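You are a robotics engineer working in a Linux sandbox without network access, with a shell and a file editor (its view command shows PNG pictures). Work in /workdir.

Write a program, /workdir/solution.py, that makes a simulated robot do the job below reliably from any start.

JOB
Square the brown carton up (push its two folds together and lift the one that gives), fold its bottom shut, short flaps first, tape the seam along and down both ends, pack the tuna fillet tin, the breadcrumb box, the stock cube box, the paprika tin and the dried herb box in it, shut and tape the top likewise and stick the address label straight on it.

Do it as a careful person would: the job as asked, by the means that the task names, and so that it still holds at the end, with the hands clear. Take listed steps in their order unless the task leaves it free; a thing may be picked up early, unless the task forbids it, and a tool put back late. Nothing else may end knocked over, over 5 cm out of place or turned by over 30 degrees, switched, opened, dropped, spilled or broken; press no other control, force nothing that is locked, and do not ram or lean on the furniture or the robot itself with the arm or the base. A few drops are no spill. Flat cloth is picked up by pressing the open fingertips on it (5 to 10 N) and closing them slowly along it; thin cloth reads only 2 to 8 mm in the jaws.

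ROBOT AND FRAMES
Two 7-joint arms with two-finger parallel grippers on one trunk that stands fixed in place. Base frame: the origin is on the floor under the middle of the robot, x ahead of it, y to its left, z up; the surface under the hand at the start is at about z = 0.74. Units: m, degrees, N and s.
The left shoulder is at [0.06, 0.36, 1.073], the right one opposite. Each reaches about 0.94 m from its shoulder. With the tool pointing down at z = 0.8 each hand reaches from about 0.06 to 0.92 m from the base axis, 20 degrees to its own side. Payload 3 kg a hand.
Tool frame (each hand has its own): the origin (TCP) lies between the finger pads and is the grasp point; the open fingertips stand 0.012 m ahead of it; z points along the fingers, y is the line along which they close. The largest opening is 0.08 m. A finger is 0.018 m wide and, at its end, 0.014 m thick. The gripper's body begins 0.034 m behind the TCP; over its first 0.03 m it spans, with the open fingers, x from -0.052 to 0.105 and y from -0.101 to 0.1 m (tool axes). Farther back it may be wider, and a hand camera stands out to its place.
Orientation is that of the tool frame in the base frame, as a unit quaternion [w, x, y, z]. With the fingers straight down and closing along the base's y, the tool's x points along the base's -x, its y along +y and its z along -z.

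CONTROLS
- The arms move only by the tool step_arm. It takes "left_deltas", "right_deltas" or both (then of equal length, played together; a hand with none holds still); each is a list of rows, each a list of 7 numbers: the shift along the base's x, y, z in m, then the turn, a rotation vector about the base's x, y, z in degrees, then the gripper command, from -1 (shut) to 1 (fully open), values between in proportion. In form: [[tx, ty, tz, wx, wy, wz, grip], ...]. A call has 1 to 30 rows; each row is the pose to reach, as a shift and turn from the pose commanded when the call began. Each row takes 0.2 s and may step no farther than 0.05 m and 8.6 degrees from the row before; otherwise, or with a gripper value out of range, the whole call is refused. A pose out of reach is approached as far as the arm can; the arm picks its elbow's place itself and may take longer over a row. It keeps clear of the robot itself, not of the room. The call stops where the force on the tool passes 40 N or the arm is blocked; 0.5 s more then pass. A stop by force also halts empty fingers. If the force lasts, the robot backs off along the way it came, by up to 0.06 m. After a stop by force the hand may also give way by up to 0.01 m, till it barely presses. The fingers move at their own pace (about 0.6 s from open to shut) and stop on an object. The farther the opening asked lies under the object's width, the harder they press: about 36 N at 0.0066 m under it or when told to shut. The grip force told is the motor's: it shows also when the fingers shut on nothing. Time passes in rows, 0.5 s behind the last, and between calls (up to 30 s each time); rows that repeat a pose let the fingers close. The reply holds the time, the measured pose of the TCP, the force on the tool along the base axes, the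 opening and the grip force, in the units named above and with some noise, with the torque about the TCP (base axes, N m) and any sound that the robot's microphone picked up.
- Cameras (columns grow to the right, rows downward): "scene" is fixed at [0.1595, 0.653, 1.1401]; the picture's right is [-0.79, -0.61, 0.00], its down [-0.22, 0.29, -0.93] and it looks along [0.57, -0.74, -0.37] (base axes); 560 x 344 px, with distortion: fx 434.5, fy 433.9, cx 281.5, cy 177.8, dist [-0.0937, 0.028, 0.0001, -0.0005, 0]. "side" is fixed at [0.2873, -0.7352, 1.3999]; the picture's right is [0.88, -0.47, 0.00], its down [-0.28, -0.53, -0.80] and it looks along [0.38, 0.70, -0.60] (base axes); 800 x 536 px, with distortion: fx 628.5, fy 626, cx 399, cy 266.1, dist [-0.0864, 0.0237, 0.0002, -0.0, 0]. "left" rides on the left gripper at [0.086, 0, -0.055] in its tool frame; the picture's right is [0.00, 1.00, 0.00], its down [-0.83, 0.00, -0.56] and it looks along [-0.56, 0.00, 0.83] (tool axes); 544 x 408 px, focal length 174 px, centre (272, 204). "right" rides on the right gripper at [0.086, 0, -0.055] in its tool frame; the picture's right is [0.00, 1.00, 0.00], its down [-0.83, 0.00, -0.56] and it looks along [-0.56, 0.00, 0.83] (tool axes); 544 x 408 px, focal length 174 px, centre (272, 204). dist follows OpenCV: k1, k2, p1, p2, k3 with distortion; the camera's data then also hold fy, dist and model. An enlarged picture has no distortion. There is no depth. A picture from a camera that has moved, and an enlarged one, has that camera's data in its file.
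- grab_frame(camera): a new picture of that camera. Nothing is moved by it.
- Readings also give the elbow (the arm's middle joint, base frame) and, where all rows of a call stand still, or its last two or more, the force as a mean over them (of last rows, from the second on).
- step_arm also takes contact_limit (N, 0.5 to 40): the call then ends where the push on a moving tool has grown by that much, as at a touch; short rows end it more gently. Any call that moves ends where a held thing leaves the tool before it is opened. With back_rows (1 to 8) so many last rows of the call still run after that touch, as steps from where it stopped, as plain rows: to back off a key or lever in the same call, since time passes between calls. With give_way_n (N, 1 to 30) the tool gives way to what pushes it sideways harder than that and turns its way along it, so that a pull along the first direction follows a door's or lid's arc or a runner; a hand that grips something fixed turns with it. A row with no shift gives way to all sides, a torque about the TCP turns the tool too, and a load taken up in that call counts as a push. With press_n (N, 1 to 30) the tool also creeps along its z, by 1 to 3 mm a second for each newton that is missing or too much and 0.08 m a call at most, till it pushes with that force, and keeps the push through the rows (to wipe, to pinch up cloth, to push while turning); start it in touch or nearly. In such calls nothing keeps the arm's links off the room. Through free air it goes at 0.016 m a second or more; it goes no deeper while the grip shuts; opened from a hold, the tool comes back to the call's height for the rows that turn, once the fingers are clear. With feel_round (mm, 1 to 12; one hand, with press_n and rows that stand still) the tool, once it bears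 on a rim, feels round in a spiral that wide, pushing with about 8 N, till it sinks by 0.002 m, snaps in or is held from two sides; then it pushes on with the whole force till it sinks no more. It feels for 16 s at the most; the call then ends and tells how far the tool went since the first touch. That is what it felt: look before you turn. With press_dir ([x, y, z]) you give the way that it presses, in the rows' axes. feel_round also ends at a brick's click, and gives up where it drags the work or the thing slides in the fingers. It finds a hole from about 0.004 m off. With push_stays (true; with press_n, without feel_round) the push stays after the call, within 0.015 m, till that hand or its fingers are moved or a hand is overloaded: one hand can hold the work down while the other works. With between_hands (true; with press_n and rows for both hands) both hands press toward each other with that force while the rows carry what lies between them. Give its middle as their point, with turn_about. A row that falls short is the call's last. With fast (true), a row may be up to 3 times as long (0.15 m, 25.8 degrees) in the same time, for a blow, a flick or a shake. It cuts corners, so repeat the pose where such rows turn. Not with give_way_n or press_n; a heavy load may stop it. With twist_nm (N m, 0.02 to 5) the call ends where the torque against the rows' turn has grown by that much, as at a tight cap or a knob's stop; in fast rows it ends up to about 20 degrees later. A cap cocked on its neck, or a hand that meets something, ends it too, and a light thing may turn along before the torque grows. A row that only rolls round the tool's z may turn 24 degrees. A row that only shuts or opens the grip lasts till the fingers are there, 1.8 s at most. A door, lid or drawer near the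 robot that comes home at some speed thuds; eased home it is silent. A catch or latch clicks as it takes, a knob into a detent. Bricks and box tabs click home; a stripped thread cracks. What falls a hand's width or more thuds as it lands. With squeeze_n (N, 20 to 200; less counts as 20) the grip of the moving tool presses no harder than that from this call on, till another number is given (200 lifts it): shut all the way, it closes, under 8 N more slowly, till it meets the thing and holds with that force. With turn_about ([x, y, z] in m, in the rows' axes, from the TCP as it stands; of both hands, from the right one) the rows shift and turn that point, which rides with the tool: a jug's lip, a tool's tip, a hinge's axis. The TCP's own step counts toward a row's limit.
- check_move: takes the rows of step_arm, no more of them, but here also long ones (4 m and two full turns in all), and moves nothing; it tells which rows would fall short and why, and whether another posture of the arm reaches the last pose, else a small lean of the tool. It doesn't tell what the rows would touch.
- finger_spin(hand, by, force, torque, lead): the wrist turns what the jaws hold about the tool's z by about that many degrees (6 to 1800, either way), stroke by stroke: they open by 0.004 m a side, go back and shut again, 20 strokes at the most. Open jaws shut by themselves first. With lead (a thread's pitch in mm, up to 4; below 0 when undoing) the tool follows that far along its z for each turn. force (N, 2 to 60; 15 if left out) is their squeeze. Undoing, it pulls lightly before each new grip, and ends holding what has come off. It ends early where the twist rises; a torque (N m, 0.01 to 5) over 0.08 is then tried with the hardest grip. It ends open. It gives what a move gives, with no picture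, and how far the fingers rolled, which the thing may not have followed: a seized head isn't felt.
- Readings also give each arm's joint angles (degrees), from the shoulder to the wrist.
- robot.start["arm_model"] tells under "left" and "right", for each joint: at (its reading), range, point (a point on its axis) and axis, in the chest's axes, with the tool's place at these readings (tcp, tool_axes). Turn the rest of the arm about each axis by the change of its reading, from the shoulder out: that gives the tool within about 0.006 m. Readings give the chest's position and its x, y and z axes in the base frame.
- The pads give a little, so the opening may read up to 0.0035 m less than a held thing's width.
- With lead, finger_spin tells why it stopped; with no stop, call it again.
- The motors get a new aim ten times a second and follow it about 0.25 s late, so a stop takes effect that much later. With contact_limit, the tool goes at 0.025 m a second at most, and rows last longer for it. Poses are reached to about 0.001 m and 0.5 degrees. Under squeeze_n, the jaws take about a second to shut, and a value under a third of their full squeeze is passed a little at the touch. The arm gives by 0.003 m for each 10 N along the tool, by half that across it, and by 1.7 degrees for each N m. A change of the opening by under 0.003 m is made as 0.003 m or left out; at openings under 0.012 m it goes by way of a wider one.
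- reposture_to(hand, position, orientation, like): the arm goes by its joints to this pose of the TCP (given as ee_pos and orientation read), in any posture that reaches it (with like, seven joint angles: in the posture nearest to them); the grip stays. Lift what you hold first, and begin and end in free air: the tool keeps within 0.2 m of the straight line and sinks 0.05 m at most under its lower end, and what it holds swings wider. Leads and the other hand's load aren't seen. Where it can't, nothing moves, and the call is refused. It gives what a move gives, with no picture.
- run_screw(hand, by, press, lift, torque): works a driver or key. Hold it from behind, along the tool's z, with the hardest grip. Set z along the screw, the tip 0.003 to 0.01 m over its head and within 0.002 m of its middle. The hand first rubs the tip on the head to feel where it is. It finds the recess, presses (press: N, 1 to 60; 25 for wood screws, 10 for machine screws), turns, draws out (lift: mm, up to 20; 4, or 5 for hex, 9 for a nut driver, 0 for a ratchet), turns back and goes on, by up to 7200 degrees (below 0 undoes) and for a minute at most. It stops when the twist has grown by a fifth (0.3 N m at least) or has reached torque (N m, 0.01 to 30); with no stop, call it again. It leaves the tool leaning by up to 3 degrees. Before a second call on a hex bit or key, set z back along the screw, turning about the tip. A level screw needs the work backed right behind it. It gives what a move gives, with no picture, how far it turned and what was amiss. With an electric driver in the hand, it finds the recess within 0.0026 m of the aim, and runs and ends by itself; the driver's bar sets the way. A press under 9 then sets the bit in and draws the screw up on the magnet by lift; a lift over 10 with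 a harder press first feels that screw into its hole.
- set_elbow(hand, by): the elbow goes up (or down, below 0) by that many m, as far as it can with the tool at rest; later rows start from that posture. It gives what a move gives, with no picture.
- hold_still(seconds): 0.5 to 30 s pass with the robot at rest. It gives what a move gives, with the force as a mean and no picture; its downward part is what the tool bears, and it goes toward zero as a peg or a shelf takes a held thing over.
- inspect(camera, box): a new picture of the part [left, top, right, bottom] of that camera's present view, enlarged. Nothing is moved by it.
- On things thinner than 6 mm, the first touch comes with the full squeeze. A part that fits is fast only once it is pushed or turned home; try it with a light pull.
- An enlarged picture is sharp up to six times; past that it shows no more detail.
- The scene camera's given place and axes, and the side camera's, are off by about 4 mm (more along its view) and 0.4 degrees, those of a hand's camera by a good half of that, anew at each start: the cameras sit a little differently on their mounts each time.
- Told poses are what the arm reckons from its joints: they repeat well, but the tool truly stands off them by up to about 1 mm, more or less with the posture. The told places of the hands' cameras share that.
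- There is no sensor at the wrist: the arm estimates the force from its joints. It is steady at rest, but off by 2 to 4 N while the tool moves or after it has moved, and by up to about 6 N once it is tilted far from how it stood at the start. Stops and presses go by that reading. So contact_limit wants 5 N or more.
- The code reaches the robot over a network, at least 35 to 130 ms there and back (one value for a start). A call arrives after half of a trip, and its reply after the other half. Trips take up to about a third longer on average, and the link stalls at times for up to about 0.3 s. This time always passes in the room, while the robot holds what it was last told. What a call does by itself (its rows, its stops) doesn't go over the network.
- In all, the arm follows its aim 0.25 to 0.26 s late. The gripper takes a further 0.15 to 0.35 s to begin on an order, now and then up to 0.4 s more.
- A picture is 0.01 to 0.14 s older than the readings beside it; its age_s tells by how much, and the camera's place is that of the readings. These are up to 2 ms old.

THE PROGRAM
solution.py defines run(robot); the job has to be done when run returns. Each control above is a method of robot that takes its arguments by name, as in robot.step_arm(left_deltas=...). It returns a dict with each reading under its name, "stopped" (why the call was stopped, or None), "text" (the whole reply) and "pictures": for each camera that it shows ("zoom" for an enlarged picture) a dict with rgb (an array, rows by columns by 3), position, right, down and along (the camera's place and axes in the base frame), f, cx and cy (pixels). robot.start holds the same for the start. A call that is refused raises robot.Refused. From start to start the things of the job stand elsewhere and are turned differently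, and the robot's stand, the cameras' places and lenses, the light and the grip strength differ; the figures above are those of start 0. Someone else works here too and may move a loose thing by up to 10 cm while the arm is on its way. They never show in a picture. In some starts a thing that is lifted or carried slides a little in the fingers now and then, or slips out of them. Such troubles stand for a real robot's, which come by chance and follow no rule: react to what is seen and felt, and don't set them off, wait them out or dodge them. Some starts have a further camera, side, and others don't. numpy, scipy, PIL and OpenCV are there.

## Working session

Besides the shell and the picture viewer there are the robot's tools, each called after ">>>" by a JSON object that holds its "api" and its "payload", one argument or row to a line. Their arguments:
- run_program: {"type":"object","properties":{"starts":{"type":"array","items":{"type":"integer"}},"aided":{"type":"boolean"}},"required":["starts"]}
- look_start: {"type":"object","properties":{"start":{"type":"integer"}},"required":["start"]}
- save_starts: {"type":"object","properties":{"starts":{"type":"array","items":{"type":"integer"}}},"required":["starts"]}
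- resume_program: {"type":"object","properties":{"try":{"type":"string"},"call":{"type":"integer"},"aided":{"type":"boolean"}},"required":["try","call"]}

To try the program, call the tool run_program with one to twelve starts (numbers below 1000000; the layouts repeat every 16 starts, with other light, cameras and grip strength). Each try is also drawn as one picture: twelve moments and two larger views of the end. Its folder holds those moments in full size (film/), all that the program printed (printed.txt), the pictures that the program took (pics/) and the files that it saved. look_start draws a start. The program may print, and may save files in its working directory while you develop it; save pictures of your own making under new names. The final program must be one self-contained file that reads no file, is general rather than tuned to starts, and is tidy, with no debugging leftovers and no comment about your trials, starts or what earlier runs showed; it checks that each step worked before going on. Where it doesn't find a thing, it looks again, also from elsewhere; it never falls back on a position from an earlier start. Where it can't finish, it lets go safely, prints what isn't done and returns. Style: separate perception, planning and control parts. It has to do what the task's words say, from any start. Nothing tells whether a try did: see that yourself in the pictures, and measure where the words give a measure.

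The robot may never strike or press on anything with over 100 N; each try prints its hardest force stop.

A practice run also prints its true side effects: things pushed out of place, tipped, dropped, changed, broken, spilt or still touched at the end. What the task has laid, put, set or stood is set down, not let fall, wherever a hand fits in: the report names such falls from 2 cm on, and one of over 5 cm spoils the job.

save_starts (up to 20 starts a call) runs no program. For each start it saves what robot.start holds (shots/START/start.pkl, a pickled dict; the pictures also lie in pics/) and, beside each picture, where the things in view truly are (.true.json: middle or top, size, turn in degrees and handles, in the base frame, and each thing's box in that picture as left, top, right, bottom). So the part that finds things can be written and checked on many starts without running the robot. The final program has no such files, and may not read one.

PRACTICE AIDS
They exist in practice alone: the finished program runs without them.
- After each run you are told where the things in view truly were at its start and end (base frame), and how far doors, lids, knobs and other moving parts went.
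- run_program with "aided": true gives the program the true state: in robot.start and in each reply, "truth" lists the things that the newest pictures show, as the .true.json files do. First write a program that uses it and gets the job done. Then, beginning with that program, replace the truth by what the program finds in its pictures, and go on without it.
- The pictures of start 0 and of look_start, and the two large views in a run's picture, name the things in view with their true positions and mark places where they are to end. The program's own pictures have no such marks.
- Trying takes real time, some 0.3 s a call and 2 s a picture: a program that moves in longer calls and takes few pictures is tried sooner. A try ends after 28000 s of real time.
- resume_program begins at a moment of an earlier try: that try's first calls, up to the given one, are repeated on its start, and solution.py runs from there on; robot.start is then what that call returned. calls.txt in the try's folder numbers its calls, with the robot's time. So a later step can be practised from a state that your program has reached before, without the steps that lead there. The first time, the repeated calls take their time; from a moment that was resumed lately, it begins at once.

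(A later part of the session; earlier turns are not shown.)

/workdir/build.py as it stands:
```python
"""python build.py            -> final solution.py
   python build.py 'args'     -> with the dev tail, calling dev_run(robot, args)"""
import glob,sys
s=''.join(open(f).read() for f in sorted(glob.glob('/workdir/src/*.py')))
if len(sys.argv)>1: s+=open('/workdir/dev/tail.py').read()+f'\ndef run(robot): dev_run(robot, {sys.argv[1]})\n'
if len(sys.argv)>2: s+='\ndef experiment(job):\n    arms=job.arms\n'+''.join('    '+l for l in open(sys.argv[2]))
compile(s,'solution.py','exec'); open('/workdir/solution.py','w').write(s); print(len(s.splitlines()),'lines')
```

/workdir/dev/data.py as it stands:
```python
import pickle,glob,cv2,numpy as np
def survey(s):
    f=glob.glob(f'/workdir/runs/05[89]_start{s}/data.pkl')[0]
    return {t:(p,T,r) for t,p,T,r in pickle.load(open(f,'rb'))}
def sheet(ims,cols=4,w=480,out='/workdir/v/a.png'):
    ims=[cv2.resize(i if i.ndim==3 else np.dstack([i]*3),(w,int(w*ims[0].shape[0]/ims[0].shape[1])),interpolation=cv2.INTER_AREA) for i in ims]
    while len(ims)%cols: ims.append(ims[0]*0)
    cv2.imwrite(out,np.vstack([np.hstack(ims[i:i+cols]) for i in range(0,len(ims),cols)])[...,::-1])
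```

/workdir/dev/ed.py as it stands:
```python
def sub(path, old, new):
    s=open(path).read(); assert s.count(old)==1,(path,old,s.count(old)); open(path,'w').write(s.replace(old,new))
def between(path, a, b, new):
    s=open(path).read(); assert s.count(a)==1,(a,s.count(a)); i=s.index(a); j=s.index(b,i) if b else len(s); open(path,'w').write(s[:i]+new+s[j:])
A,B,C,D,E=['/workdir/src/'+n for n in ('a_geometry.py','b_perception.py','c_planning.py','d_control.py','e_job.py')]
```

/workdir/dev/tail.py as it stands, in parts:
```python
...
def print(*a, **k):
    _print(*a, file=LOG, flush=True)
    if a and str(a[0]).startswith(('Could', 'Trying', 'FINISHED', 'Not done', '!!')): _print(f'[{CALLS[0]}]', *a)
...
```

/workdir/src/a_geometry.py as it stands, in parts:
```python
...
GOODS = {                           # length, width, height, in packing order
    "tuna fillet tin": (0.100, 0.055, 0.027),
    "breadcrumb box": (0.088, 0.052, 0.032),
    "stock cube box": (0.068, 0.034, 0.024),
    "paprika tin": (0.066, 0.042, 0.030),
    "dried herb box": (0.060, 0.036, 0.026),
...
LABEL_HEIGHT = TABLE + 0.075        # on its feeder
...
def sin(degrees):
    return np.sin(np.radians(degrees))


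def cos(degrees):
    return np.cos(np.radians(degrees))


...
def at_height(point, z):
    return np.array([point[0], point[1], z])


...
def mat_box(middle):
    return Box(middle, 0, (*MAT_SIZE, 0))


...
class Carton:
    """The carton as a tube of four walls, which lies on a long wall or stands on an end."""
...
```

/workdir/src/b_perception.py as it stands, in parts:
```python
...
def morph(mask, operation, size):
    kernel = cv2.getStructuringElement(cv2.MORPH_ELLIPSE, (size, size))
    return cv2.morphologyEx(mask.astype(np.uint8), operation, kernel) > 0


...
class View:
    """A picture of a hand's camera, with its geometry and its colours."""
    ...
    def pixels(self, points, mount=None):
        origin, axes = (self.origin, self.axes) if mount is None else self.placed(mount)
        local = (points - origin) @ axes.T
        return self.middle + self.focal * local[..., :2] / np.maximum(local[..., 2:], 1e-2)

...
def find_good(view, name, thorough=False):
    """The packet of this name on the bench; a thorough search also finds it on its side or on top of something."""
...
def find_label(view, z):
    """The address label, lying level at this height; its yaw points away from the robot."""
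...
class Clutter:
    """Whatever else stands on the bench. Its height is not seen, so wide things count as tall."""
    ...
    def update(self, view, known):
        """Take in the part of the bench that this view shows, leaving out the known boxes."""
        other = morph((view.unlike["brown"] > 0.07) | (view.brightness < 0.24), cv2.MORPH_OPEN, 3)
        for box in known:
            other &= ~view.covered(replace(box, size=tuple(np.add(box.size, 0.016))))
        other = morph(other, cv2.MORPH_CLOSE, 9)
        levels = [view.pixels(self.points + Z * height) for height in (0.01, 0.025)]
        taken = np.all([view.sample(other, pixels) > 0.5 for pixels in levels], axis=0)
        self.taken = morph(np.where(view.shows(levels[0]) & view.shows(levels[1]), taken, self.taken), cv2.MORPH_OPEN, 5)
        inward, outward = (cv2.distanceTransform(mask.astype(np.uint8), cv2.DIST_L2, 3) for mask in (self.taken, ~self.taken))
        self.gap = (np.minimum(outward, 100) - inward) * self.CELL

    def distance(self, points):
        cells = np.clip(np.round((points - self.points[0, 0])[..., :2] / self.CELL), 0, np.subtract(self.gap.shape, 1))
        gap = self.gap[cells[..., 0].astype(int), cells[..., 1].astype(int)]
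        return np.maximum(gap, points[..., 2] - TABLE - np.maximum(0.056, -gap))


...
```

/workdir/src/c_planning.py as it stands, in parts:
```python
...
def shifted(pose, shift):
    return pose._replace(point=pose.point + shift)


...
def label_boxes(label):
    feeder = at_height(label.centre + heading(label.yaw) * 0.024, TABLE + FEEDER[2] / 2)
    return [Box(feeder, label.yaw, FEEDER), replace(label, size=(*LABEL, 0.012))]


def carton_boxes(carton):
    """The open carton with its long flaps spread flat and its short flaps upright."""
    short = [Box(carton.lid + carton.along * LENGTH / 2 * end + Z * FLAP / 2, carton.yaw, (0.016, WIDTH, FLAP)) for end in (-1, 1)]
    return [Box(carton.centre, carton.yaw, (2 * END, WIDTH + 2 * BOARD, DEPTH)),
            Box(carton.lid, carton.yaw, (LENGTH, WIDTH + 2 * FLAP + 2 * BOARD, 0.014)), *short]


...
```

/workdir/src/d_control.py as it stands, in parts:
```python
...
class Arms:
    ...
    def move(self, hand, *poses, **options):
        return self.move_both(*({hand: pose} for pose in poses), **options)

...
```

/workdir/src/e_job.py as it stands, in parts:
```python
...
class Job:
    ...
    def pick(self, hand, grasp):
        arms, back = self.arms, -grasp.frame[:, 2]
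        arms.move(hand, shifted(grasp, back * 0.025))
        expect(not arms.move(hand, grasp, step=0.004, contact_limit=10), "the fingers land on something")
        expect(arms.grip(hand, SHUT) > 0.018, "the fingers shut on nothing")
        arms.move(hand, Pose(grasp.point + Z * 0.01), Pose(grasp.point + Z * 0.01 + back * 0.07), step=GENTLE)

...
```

View /workdir/v/a.png

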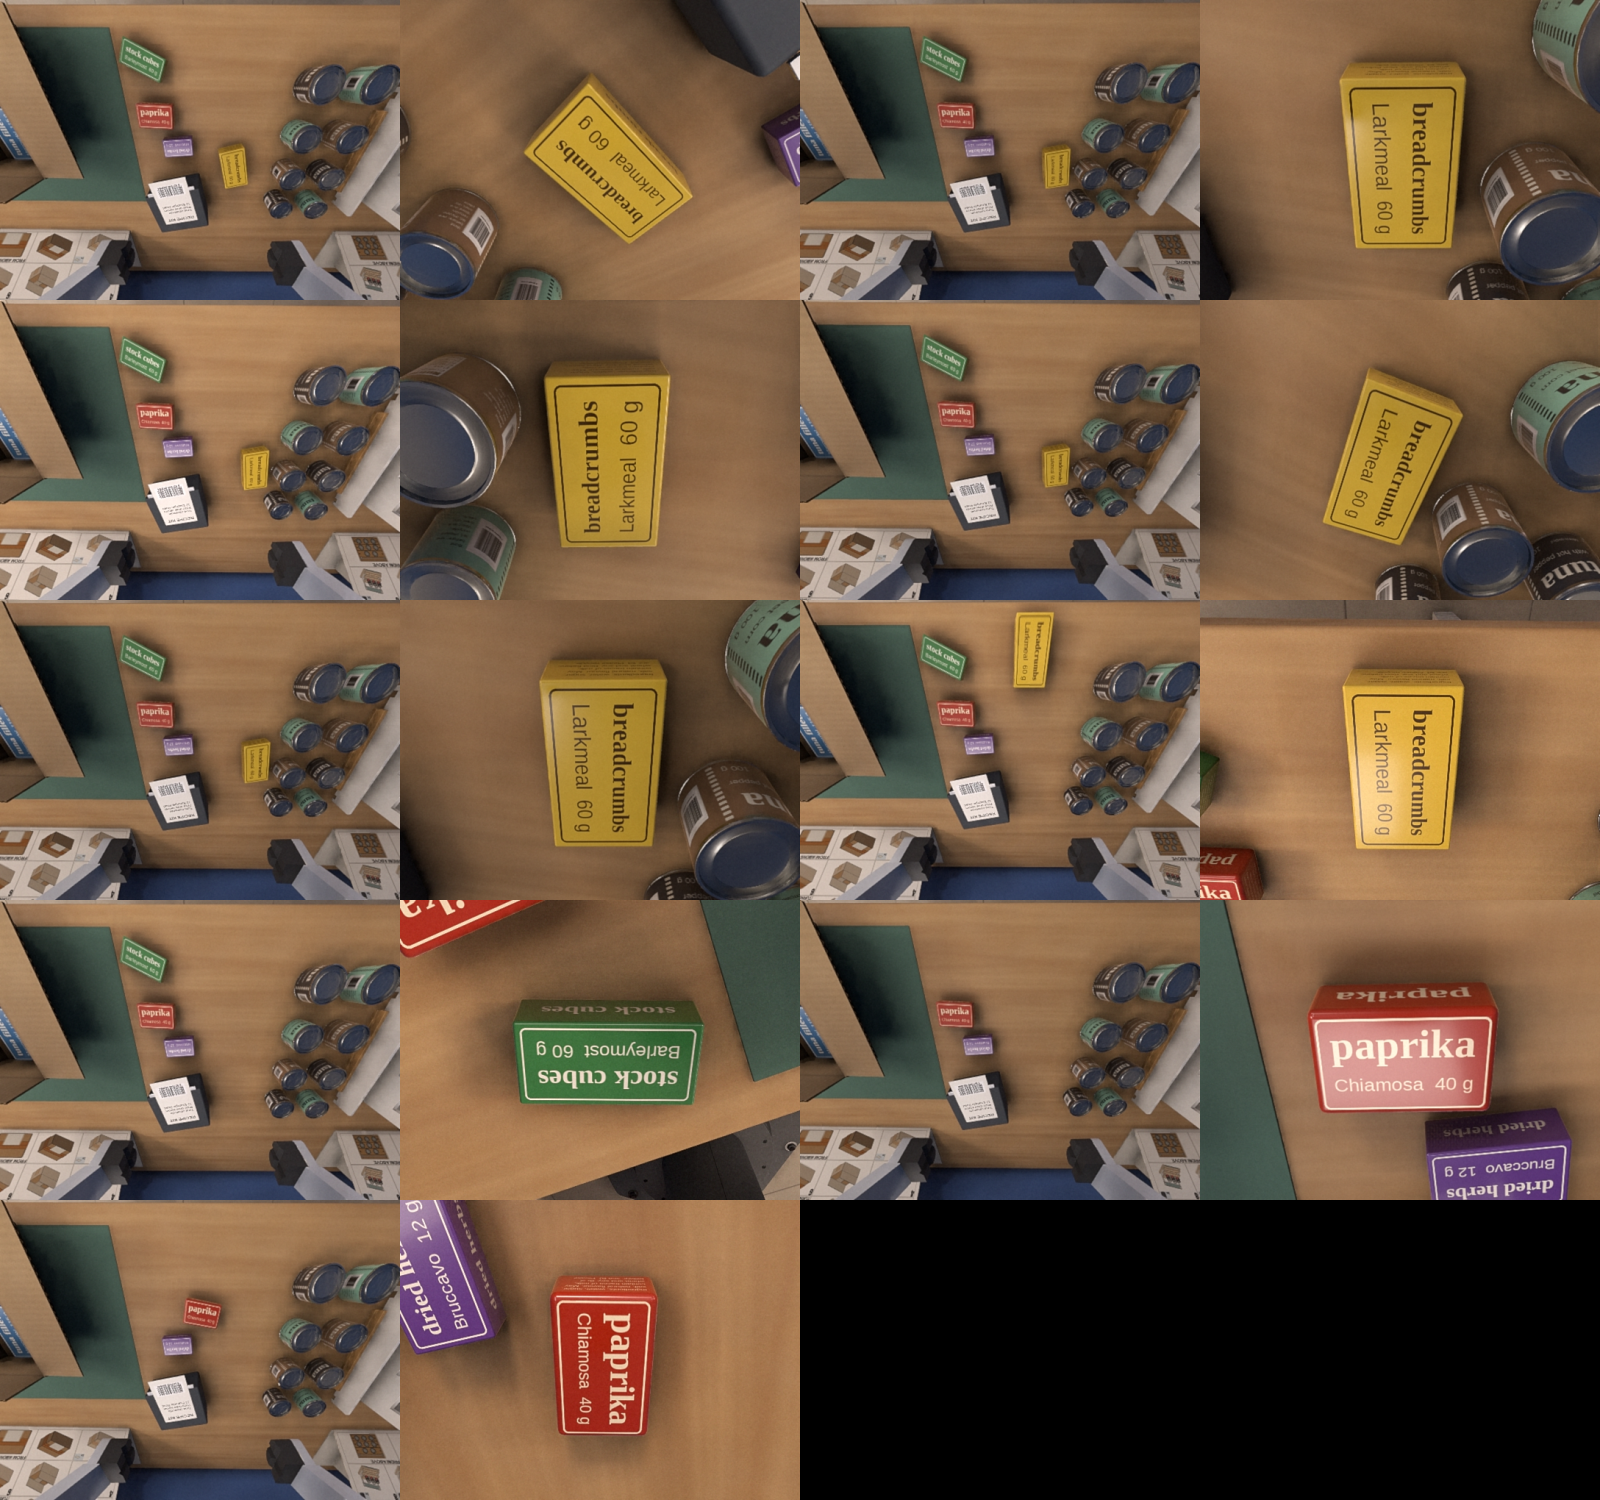

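```bash
cd /workdir/dev && cat t_clut.py; cat src.py; python - <<'EOF'
import pickle,glob
for f in sorted(glob.glob('/workdir/runs/0[78]*/data.pkl')):
    D=pickle.load(open(f,'rb'))
    n=[d for d in D if 'look_at_goods' in d['who']]
    print(f.split('/')[3],len(n),len(n[0]['truth']) if n else 0,end='; ')
EOF
```

```text
from t_plan import *
ims=[]
for s in map(int,sys.argv[1:]):
    goods,gun,label,mat,fixed=scene(s); D=survey(s); G=white_balance(D['wide_left'][0]); v=View(D['goods2'][0],G,np.zeros(6))
    c=Clutter(v,list(goods.values())+label_boxes(label)+[Box(at_height(mat,MAT),0,(0.4,0.5,0.01))])
    im=D['goods2'][0]['rgb'].copy(); ims.append(im.copy())
    for p in v.pixels(c.points[c.gap<0]): cv2.circle(im,(int(p[0]),int(p[1])),1,(255,0,255),-1)
    ims.append(im)
sheet(ims,4,480)
import glob
for f in sorted(glob.glob('/workdir/src/*.py')): exec(compile(open(f).read(),f,'exec'))
np.set_printoptions(precision=3,suppress=True,linewidth=170)
070_start14 0 0; 071_start0 0 0; 072_start14 0 0; 073_start14 0 0; 074_start14 0 0; 075_start0 9 16; 076_start1 1 16; 076_start12 18 16; 077_start1 9 16; 077_start5 9 16; 078_start11 12 16; 078_start14 20 16; 078_start3 10 16; 078_start6 25 16; 079_start12 19 16; 079_start2 19 16; 079_start4 35 16; 079_start6 11 16; 080_start0 9 16; 080_start10 9 16; 080_start13 17 16; 080_start7 9 16; 080_start8 8 16; 080_start9 10 16; 081_start0 1 16; 081_start14 1 16; 081_start7 1 16; 081_start8 1 16; 082_start101 9 0; 082_start111 14 0; 082_start97 12 0; 082_start99 11 0; 
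```

```bash
cd /workdir/dev && cat > t_clut.py <<'EOF'
exec(open('src.py').read())
import pickle,sys
from data import sheet
SH={0:0,8:0,4:-.05,11:-.15,12:-.15,14:-.2}
ims=[]
for f in sorted(glob.glob('/workdir/runs/07[7-9]*/data.pkl')+glob.glob('/workdir/runs/08[02-9]*/data.pkl')+glob.glob('/workdir/runs/09*/data.pkl')):
    s=int(f.split('start')[1].split('/')[0]); D=pickle.load(open(f,'rb'))
    d=[d for d in D if 'look_at_goods' in d['who']][0]
    v=View(d['picture'],d['gains'],d['mount']); mat=d['mat']
    goods=[b for b in (find_good(v,n) for n in GOODS) if b]; label=find_label(v,LABEL_HEIGHT)
    c=Clutter(mat); c.update(v,[*goods,*label_boxes(label),mat_box(mat)])
    sh=SH.get(s%16,-.1); cans=[np.array([x,0.363+sh,0.76]) for x in (0.605,0.688,0.771,0.854)]
    a=np.arange(200,341,10); rim=np.stack([cos(a),sin(a),0*a],1)*0.037
    far=(c.points[...,1]<0.363+sh-0.055)&(c.points[...,0]<0.88)
    print(f.split('/')[3],[int(1000*c.distance(k+rim).max()) for k in cans],'false',int((c.taken&far).sum()))
    if str(s) in sys.argv[1:]:
        im=d['picture']['rgb'].copy(); o=im.copy()
        for p in v.pixels(c.points[c.taken]+Z*0.01): cv2.circle(im,(int(p[0]),int(p[1])),1,(255,0,255),-1)
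        for k in cans:
            for p in v.pixels(at_height(k,0.75)+rim): cv2.circle(im,(int(p[0]),int(p[1])),1,(0,255,0),-1)
        h,w=im.shape[:2]; ims+= [o[:,w//3:],im[:,w//3:]]
if ims: sheet(ims,4,400)
EOF
python t_clut.py 111 14 0 99; python -c "
import json,glob
for t in json.load(open(glob.glob('/workdir/shots/0/pics/*left*.true.json')[0])):
    pass
" 2>/dev/null; python - <<'EOF'
import pickle
D=pickle.load(open('/workdir/runs/080_start0/data.pkl','rb'))
for d in D:
    for k,t in d['truth'].items():
        if ' can' in k: print(k,t['centre'],t['size']); 
    if any(' can' in k for k in d['truth']): break
EOF
```

```text
077_start1 [16, 14, 27, 16] false 0
077_start5 [20, 13, 40, 16] false 0
078_start11 [22, 11, 31, 13] false 0
078_start14 [20, 13, 38, 14] false 0
078_start3 [19, 11, 30, 11] false 0
078_start6 [16, 14, 22, 14] false 0
079_start12 [21, 14, 38, 14] false 0
079_start2 [18, 16, 30, 16] false 0
079_start4 [16, 14, 27, 16] false 0
079_start6 [16, 14, 27, 14] false 0
080_start0 [20, 13, 40, 14] false 0
080_start10 [20, 13, 40, 16] false 0
080_start13 [20, 13, 36, 13] false 0
080_start7 [15, 14, 27, 14] false 0
080_start8 [15, 14, 35, 14] false 0
080_start9 [15, 14, 36, 16] false 0
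082_start101 [16, 14, 24, 18] false 0
082_start111 [16, 14, 28, 16] false 0
082_start97 [16, 13, 36, 16] false 0
082_start99 [16, 14, 35, 14] false 0
slim hot pepper tuna can [0.605, 0.363, 0.768] [0.053, 0.053, 0.056]
slim sweet corn tuna can [0.688, 0.363, 0.768] [0.053, 0.053, 0.056]
```

View /workdir/v/a.png

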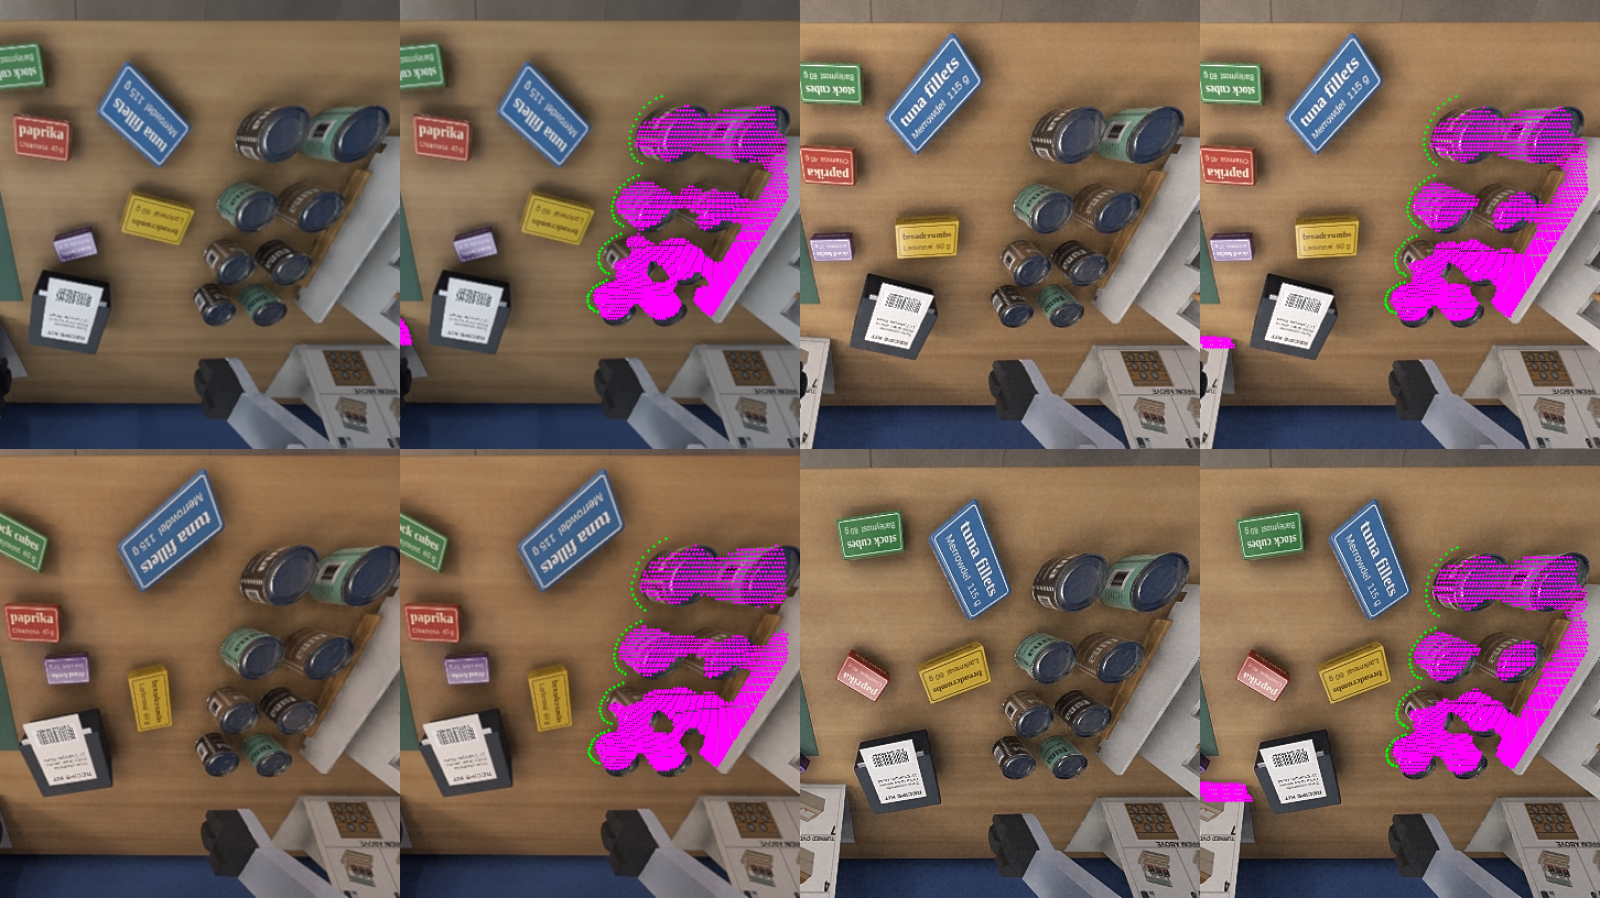

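```bash
cd /workdir && cat > /tmp/e.py <<'EOF'
exec(open('/workdir/dev/ed.py').read())
sub(B,'''        other = morph((view.unlike["brown"] > 0.07) | (view.brightness < 0.24), cv2.MORPH_OPEN, 3)
''','''        patterned = cv2.morphologyEx(view.brightness, cv2.MORPH_GRADIENT, np.ones((3, 3))) > 0.12 * view.brightness
        other = morph((view.unlike["brown"] > 0.07) | (view.brightness < 0.24) | patterned, cv2.MORPH_OPEN, 3)
''')
EOF
python /tmp/e.py; cd dev; sed -i 's/\*0.037/*0.0265/' t_clut.py; python t_clut.py 111 14 0 99
```

```text
077_start1 [-3, 3, 3, 3] false 0
077_start5 [3, -3, 3, 3] false 0
078_start11 [3, -5, -5, -3] false 0
078_start14 [-3, -3, 3, 3] false 0
078_start3 [-3, -3, 3, 3] false 0
078_start6 [-3, -3, 3, 3] false 0
079_start12 [-3, -3, 3, 3] false 0
079_start2 [-3, 3, 3, 3] false 0
079_start4 [-3, -3, 3, 3] false 0
079_start6 [-3, 3, 3, 3] false 0
080_start0 [-3, -3, -3, -3] false 0
080_start10 [3, -3, 3, 3] false 0
080_start13 [-3, -3, -3, 3] false 0
080_start7 [3, 3, 3, 3] false 0
080_start8 [-3, 3, 3, 3] false 0
080_start9 [-3, -3, 3, 3] false 0
082_start101 [-3, 3, 3, 3] false 0
082_start111 [3, -3, 5, 3] false 0
082_start97 [-3, -3, 3, 3] false 0
082_start99 [-3, 3, 3, -3] false 0
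```

View /workdir/v/a.png

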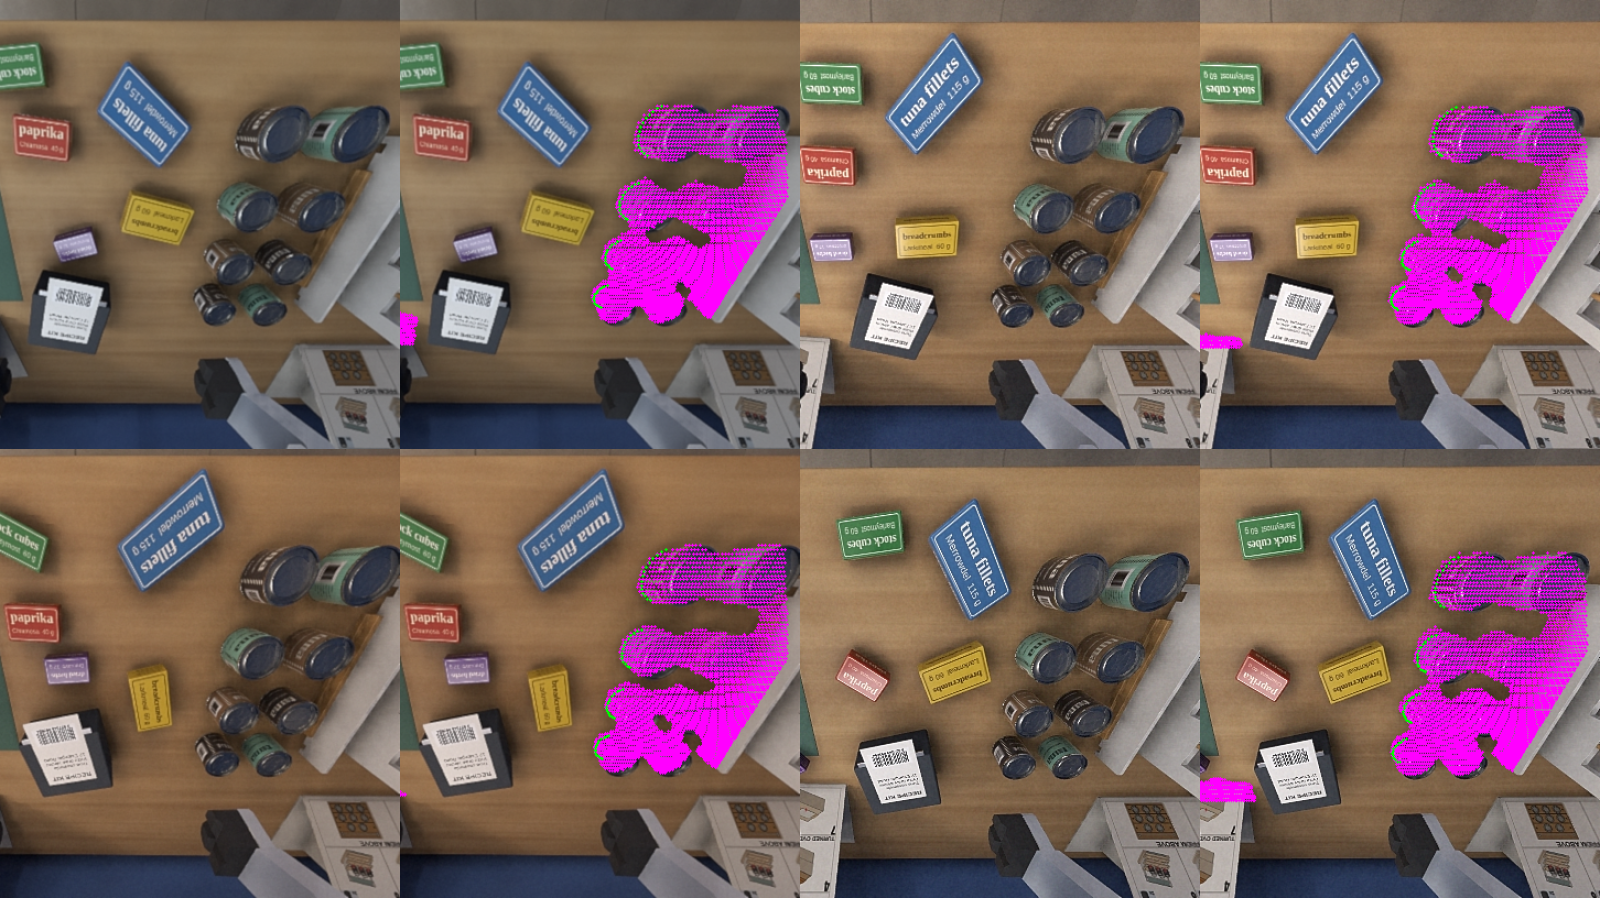

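```bash
cd /workdir && cat > /tmp/e.py <<'EOF'
exec(open('/workdir/dev/ed.py').read())
sub(E,"arms.move(hand, shifted(grasp, back * 0.025))","arms.move(hand, shifted(grasp, back * 0.05))")
EOF
python /tmp/e.py; cd dev; cat > t_clut2.py <<'EOF'
exec(open('src.py').read())
import pickle,sys,os
from data import sheet
SH={0:0,8:0,4:-.05,11:-.15,12:-.15,14:-.2}
ims=[]
for f in sorted(glob.glob('/workdir/runs/07[9]*/data.pkl')+glob.glob('/workdir/runs/08[02-9]*/data.pkl')):
    s=int(f.split('start')[1].split('/')[0]); D=pickle.load(open(f,'rb')); out=[]
    carton=Carton(**pickle.load(open(f.replace('data','state7'),'rb'))['carton'])
    for d in [d for d in D if 'look_at_goods' in d['who'] and 'pack' in d['who']]:
        v=View(d['picture'],d['gains'],d['mount']); mat=d['mat']
        goods=[b for b in (find_good(v,n) for n in GOODS) if b]; label=find_label(v,LABEL_HEIGHT)
        if not label: continue
        c=Clutter(mat); c.update(v,[*goods,*label_boxes(label),mat_box(mat),*carton_boxes(carton)])
        sh=SH.get(s%16,-.1)
        far=(c.points[...,1]<0.363+sh-0.055)&(c.points[...,0]<0.88)
        out.append(int((c.taken&far).sum()))
        if out[-1]>15 and len(ims)<8 and sum(o>15 for o in out)<2:
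            im=d['picture']['rgb'].copy()
            for p in v.pixels(c.points[c.taken]+Z*0.01): cv2.circle(im,(int(p[0]),int(p[1])),1,(255,0,255),-1)
            ims.append(im)
    print(f.split('/')[3],out)
if ims: sheet(ims,4,400)
EOF
python t_clut2.py; sed -n 1,60p t_pack.py
```

```text
079_start12 [0, 0, 210, 0, 1, 209, 0, 0, 0, 0, 0, 1, 4, 0, 0, 0]
079_start2 [0, 0, 0, 0, 0, 0, 0, 0, 0]
079_start4 [0, 0, 0, 0, 0, 0, 0, 0, 0, 0, 0, 0, 0, 0, 0, 0, 0, 0, 0, 0, 0, 0, 0, 0, 0, 0, 0, 0, 0, 0, 0, 0, 0]
079_start6 [0, 0, 0, 0, 0, 0, 0, 0, 0]
080_start0 [0, 0, 0, 0, 0, 0, 0]
080_start10 [0, 0, 0, 0, 0, 0, 0]
080_start13 [0, 0, 0, 0, 0, 0, 0, 0, 0, 0, 0, 0, 0, 0, 0]
080_start7 [0, 0, 0, 0, 0, 0, 0]
080_start8 [0, 0, 0, 0, 0, 0]
080_start9 [0, 0, 0, 0, 0, 0, 0, 0]
082_start101 [0, 0, 0, 0, 0, 0, 0]
082_start111 [0, 0, 0, 0, 0, 0, 0, 0, 0, 0, 0, 0]
082_start97 [0, 0, 0, 0, 0, 0, 0, 0, 0, 0]
082_start99 [0, 0, 0, 0, 0, 0, 0, 0, 0]
from t_plan import *
for s in map(int,sys.argv[1:]) if sys.argv[1:] else range(16):
    goods,gun,label,mat,fixed=scene(s); D=survey(s); G=white_balance(D['wide_left'][0]); v=View(D['goods2'][0],G,np.zeros(6))
    c=Clutter(mat); c.update(v,list(goods.values())+label_boxes(label)+[mat_box(mat)])
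    w=work_spot(mat); up=Carton(w[0],w[1],0,92.5); left=dict(goods); print(s,end=' ')
    for n in GOODS:
        b=left.pop(n); ob=[c]+gun_boxes(gun)+label_boxes(label)+list(left.values())+carton_boxes(up); t0=time.time(); print(n[:4],end=' ')
        for k in range(4):
            kind,tr=plan_packing(n,b,up,ob,[])
            if not tr: print('NONE',end=' '); break
            print(f'{kind if kind!="pack" else ""}{tr.room*1000:.0f}{tr.hand[0]}',end=' ')
            if kind=='pack':
                print(f'm{1000*(0.11-np.abs((hand_points(tr.release)-up.centre)@up.along).max()):.0f}',end=' '); break
            turn=tr.release.frame@tr.grasp.frame.T
            b=Box(tr.release.point+turn@(b.centre-tr.grasp.point),b.yaw+yaw_of(turn[:,0]),b.size)
            print(f'L{np.degrees(np.arccos(-tr.grasp.frame[2,2])):.0f}>{b.centre[0]:.2f},{b.centre[1]-mat[1]:.2f}',end=' ')
        print(f'({time.time()-t0:.0f}s)' if time.time()-t0>1 else '',end='| ')
    print()
```

```bash
cd /workdir/dev && timeout 550 python t_pack.py 2>&1 | cut -c1-250
```

```text
0 tuna 11r m4 | brea drag12l L12>0.66,0.43 12l m5 (2s)| stoc 9r m8 | papr 11r m8 | drie relay8l L0>0.56,0.28 11l m8 (3s)| 
1 tuna 11r m4 | brea drag12l L0>0.65,0.39 12r m5 (2s)| stoc 9r m8 | papr 12r m8 | drie relay7l L18>0.56,0.21 11r m8 (3s)| 
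2 tuna 11r m4 | brea drag12l L12>0.64,0.43 11r m11 (3s)| stoc relay9l L0>0.56,0.40 9r m8 (4s)| papr relay12l L0>0.59,0.40 12r m8 (5s)| drie 11r m8 | 
3 tuna 11r m4 | brea relay12l L0>0.66,0.42 12r m5 (3s)| stoc 9r m8 | papr 11r m8 | drie drag8r L24>0.86,0.17 relay8r L18>0.56,0.24 12r m8 (5s)| 
4 tuna drag11l L0>0.57,0.40 11r m4 (4s)| brea relay12l L0>0.62,0.40 12r m5 (3s)| stoc 9r m8 | papr 12r m8 | drie 7r m8 | 
5 tuna 9r m10 | brea drag12l L12>0.61,0.42 12r m5 (3s)| stoc 9r m8 | papr 5r m8 | drie relay7r L18>0.56,0.28 11r m8 (4s)| 
6 tuna 11r m4 | brea relay9l L0>0.56,0.42 9r m5 (3s)| stoc 9r m8 | papr drag12r L12>0.79,0.21 relay12r L0>0.56,0.40 12r m8 (13s)| drie relay11l L0>0.56,0.28 11r m8 (5s)| 
7 tuna 11r m4 | brea 12r m5 | stoc 9r m8 | papr 12r m8 | drie drag10l L24>0.72,0.30 11r m8 (6s)| 
8 tuna 11r m10 | brea 9l m5 | stoc 9r m8 | papr 11r m8 | drie relay11l L0>0.56,0.28 11l m8 (2s)| 
9 tuna 11r m4 | brea drag12l L0>0.69,0.40 12r m5 (3s)| stoc relay9l L0>0.56,0.40 9r m8 (4s)| papr 7r m8 | drie relay11l L0>0.56,0.28 11r m8 (5s)| 
10 tuna 11r m4 | brea relay9l L0>0.56,0.42 9r m5 (2s)| stoc 9r m8 | papr 12r m8 | drie relay7l L18>0.56,0.24 11r m8 (3s)| 
11 tuna 11r m4 | brea drag5l L24>0.79,0.41 relay9l L0>0.69,0.39 9r m5 (4s)| stoc 9r m8 | papr relay12l L0>0.56,0.30 12r m8 (7s)| drie drag7l L24>0.73,0.32 10r m8 (4s)| 
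12 tuna 11r m4 | brea relay11r L18>0.59,0.39 11r m11 (4s)| stoc drag1l L12>0.77,0.45 drag9l L0>0.72,0.42 relay9l L0>0.59,0.39 9r m8 (9s)| papr relay12l L0>0.56,0.30 12r m8 (7s)| drie drag10l L24>0.69,0.32 relay11l L0>0.56,0.30 11r m8 (8s)| 
13 tuna 11r m4 | brea 12r m5 | stoc relay9l L0>0.56,0.36 9r m8 (3s)| papr 12r m8 | drie relay11l L0>0.56,0.21 11r m8 (2s)| 
14 tuna 11r m4 | brea 12r m5 | stoc drag7l L36>0.55,0.33 9r m8 (2s)| papr 8r m8 | drie drag7l L24>0.71,0.33 9r m8 (3s)| 
15 tuna 11r m10 | brea drag9l L0>0.68,0.42 relay9l L0>0.56,0.40 9r m5 (6s)| stoc 9r m8 | papr relay12l L0>0.56,0.28 12r m8 (7s)| drie relay7l L18>0.56,0.24 11r m8 (3s)| 
```

```bash
cd /workdir && python build.py 'first=0,last=99'
```

```text
2061 lines
```

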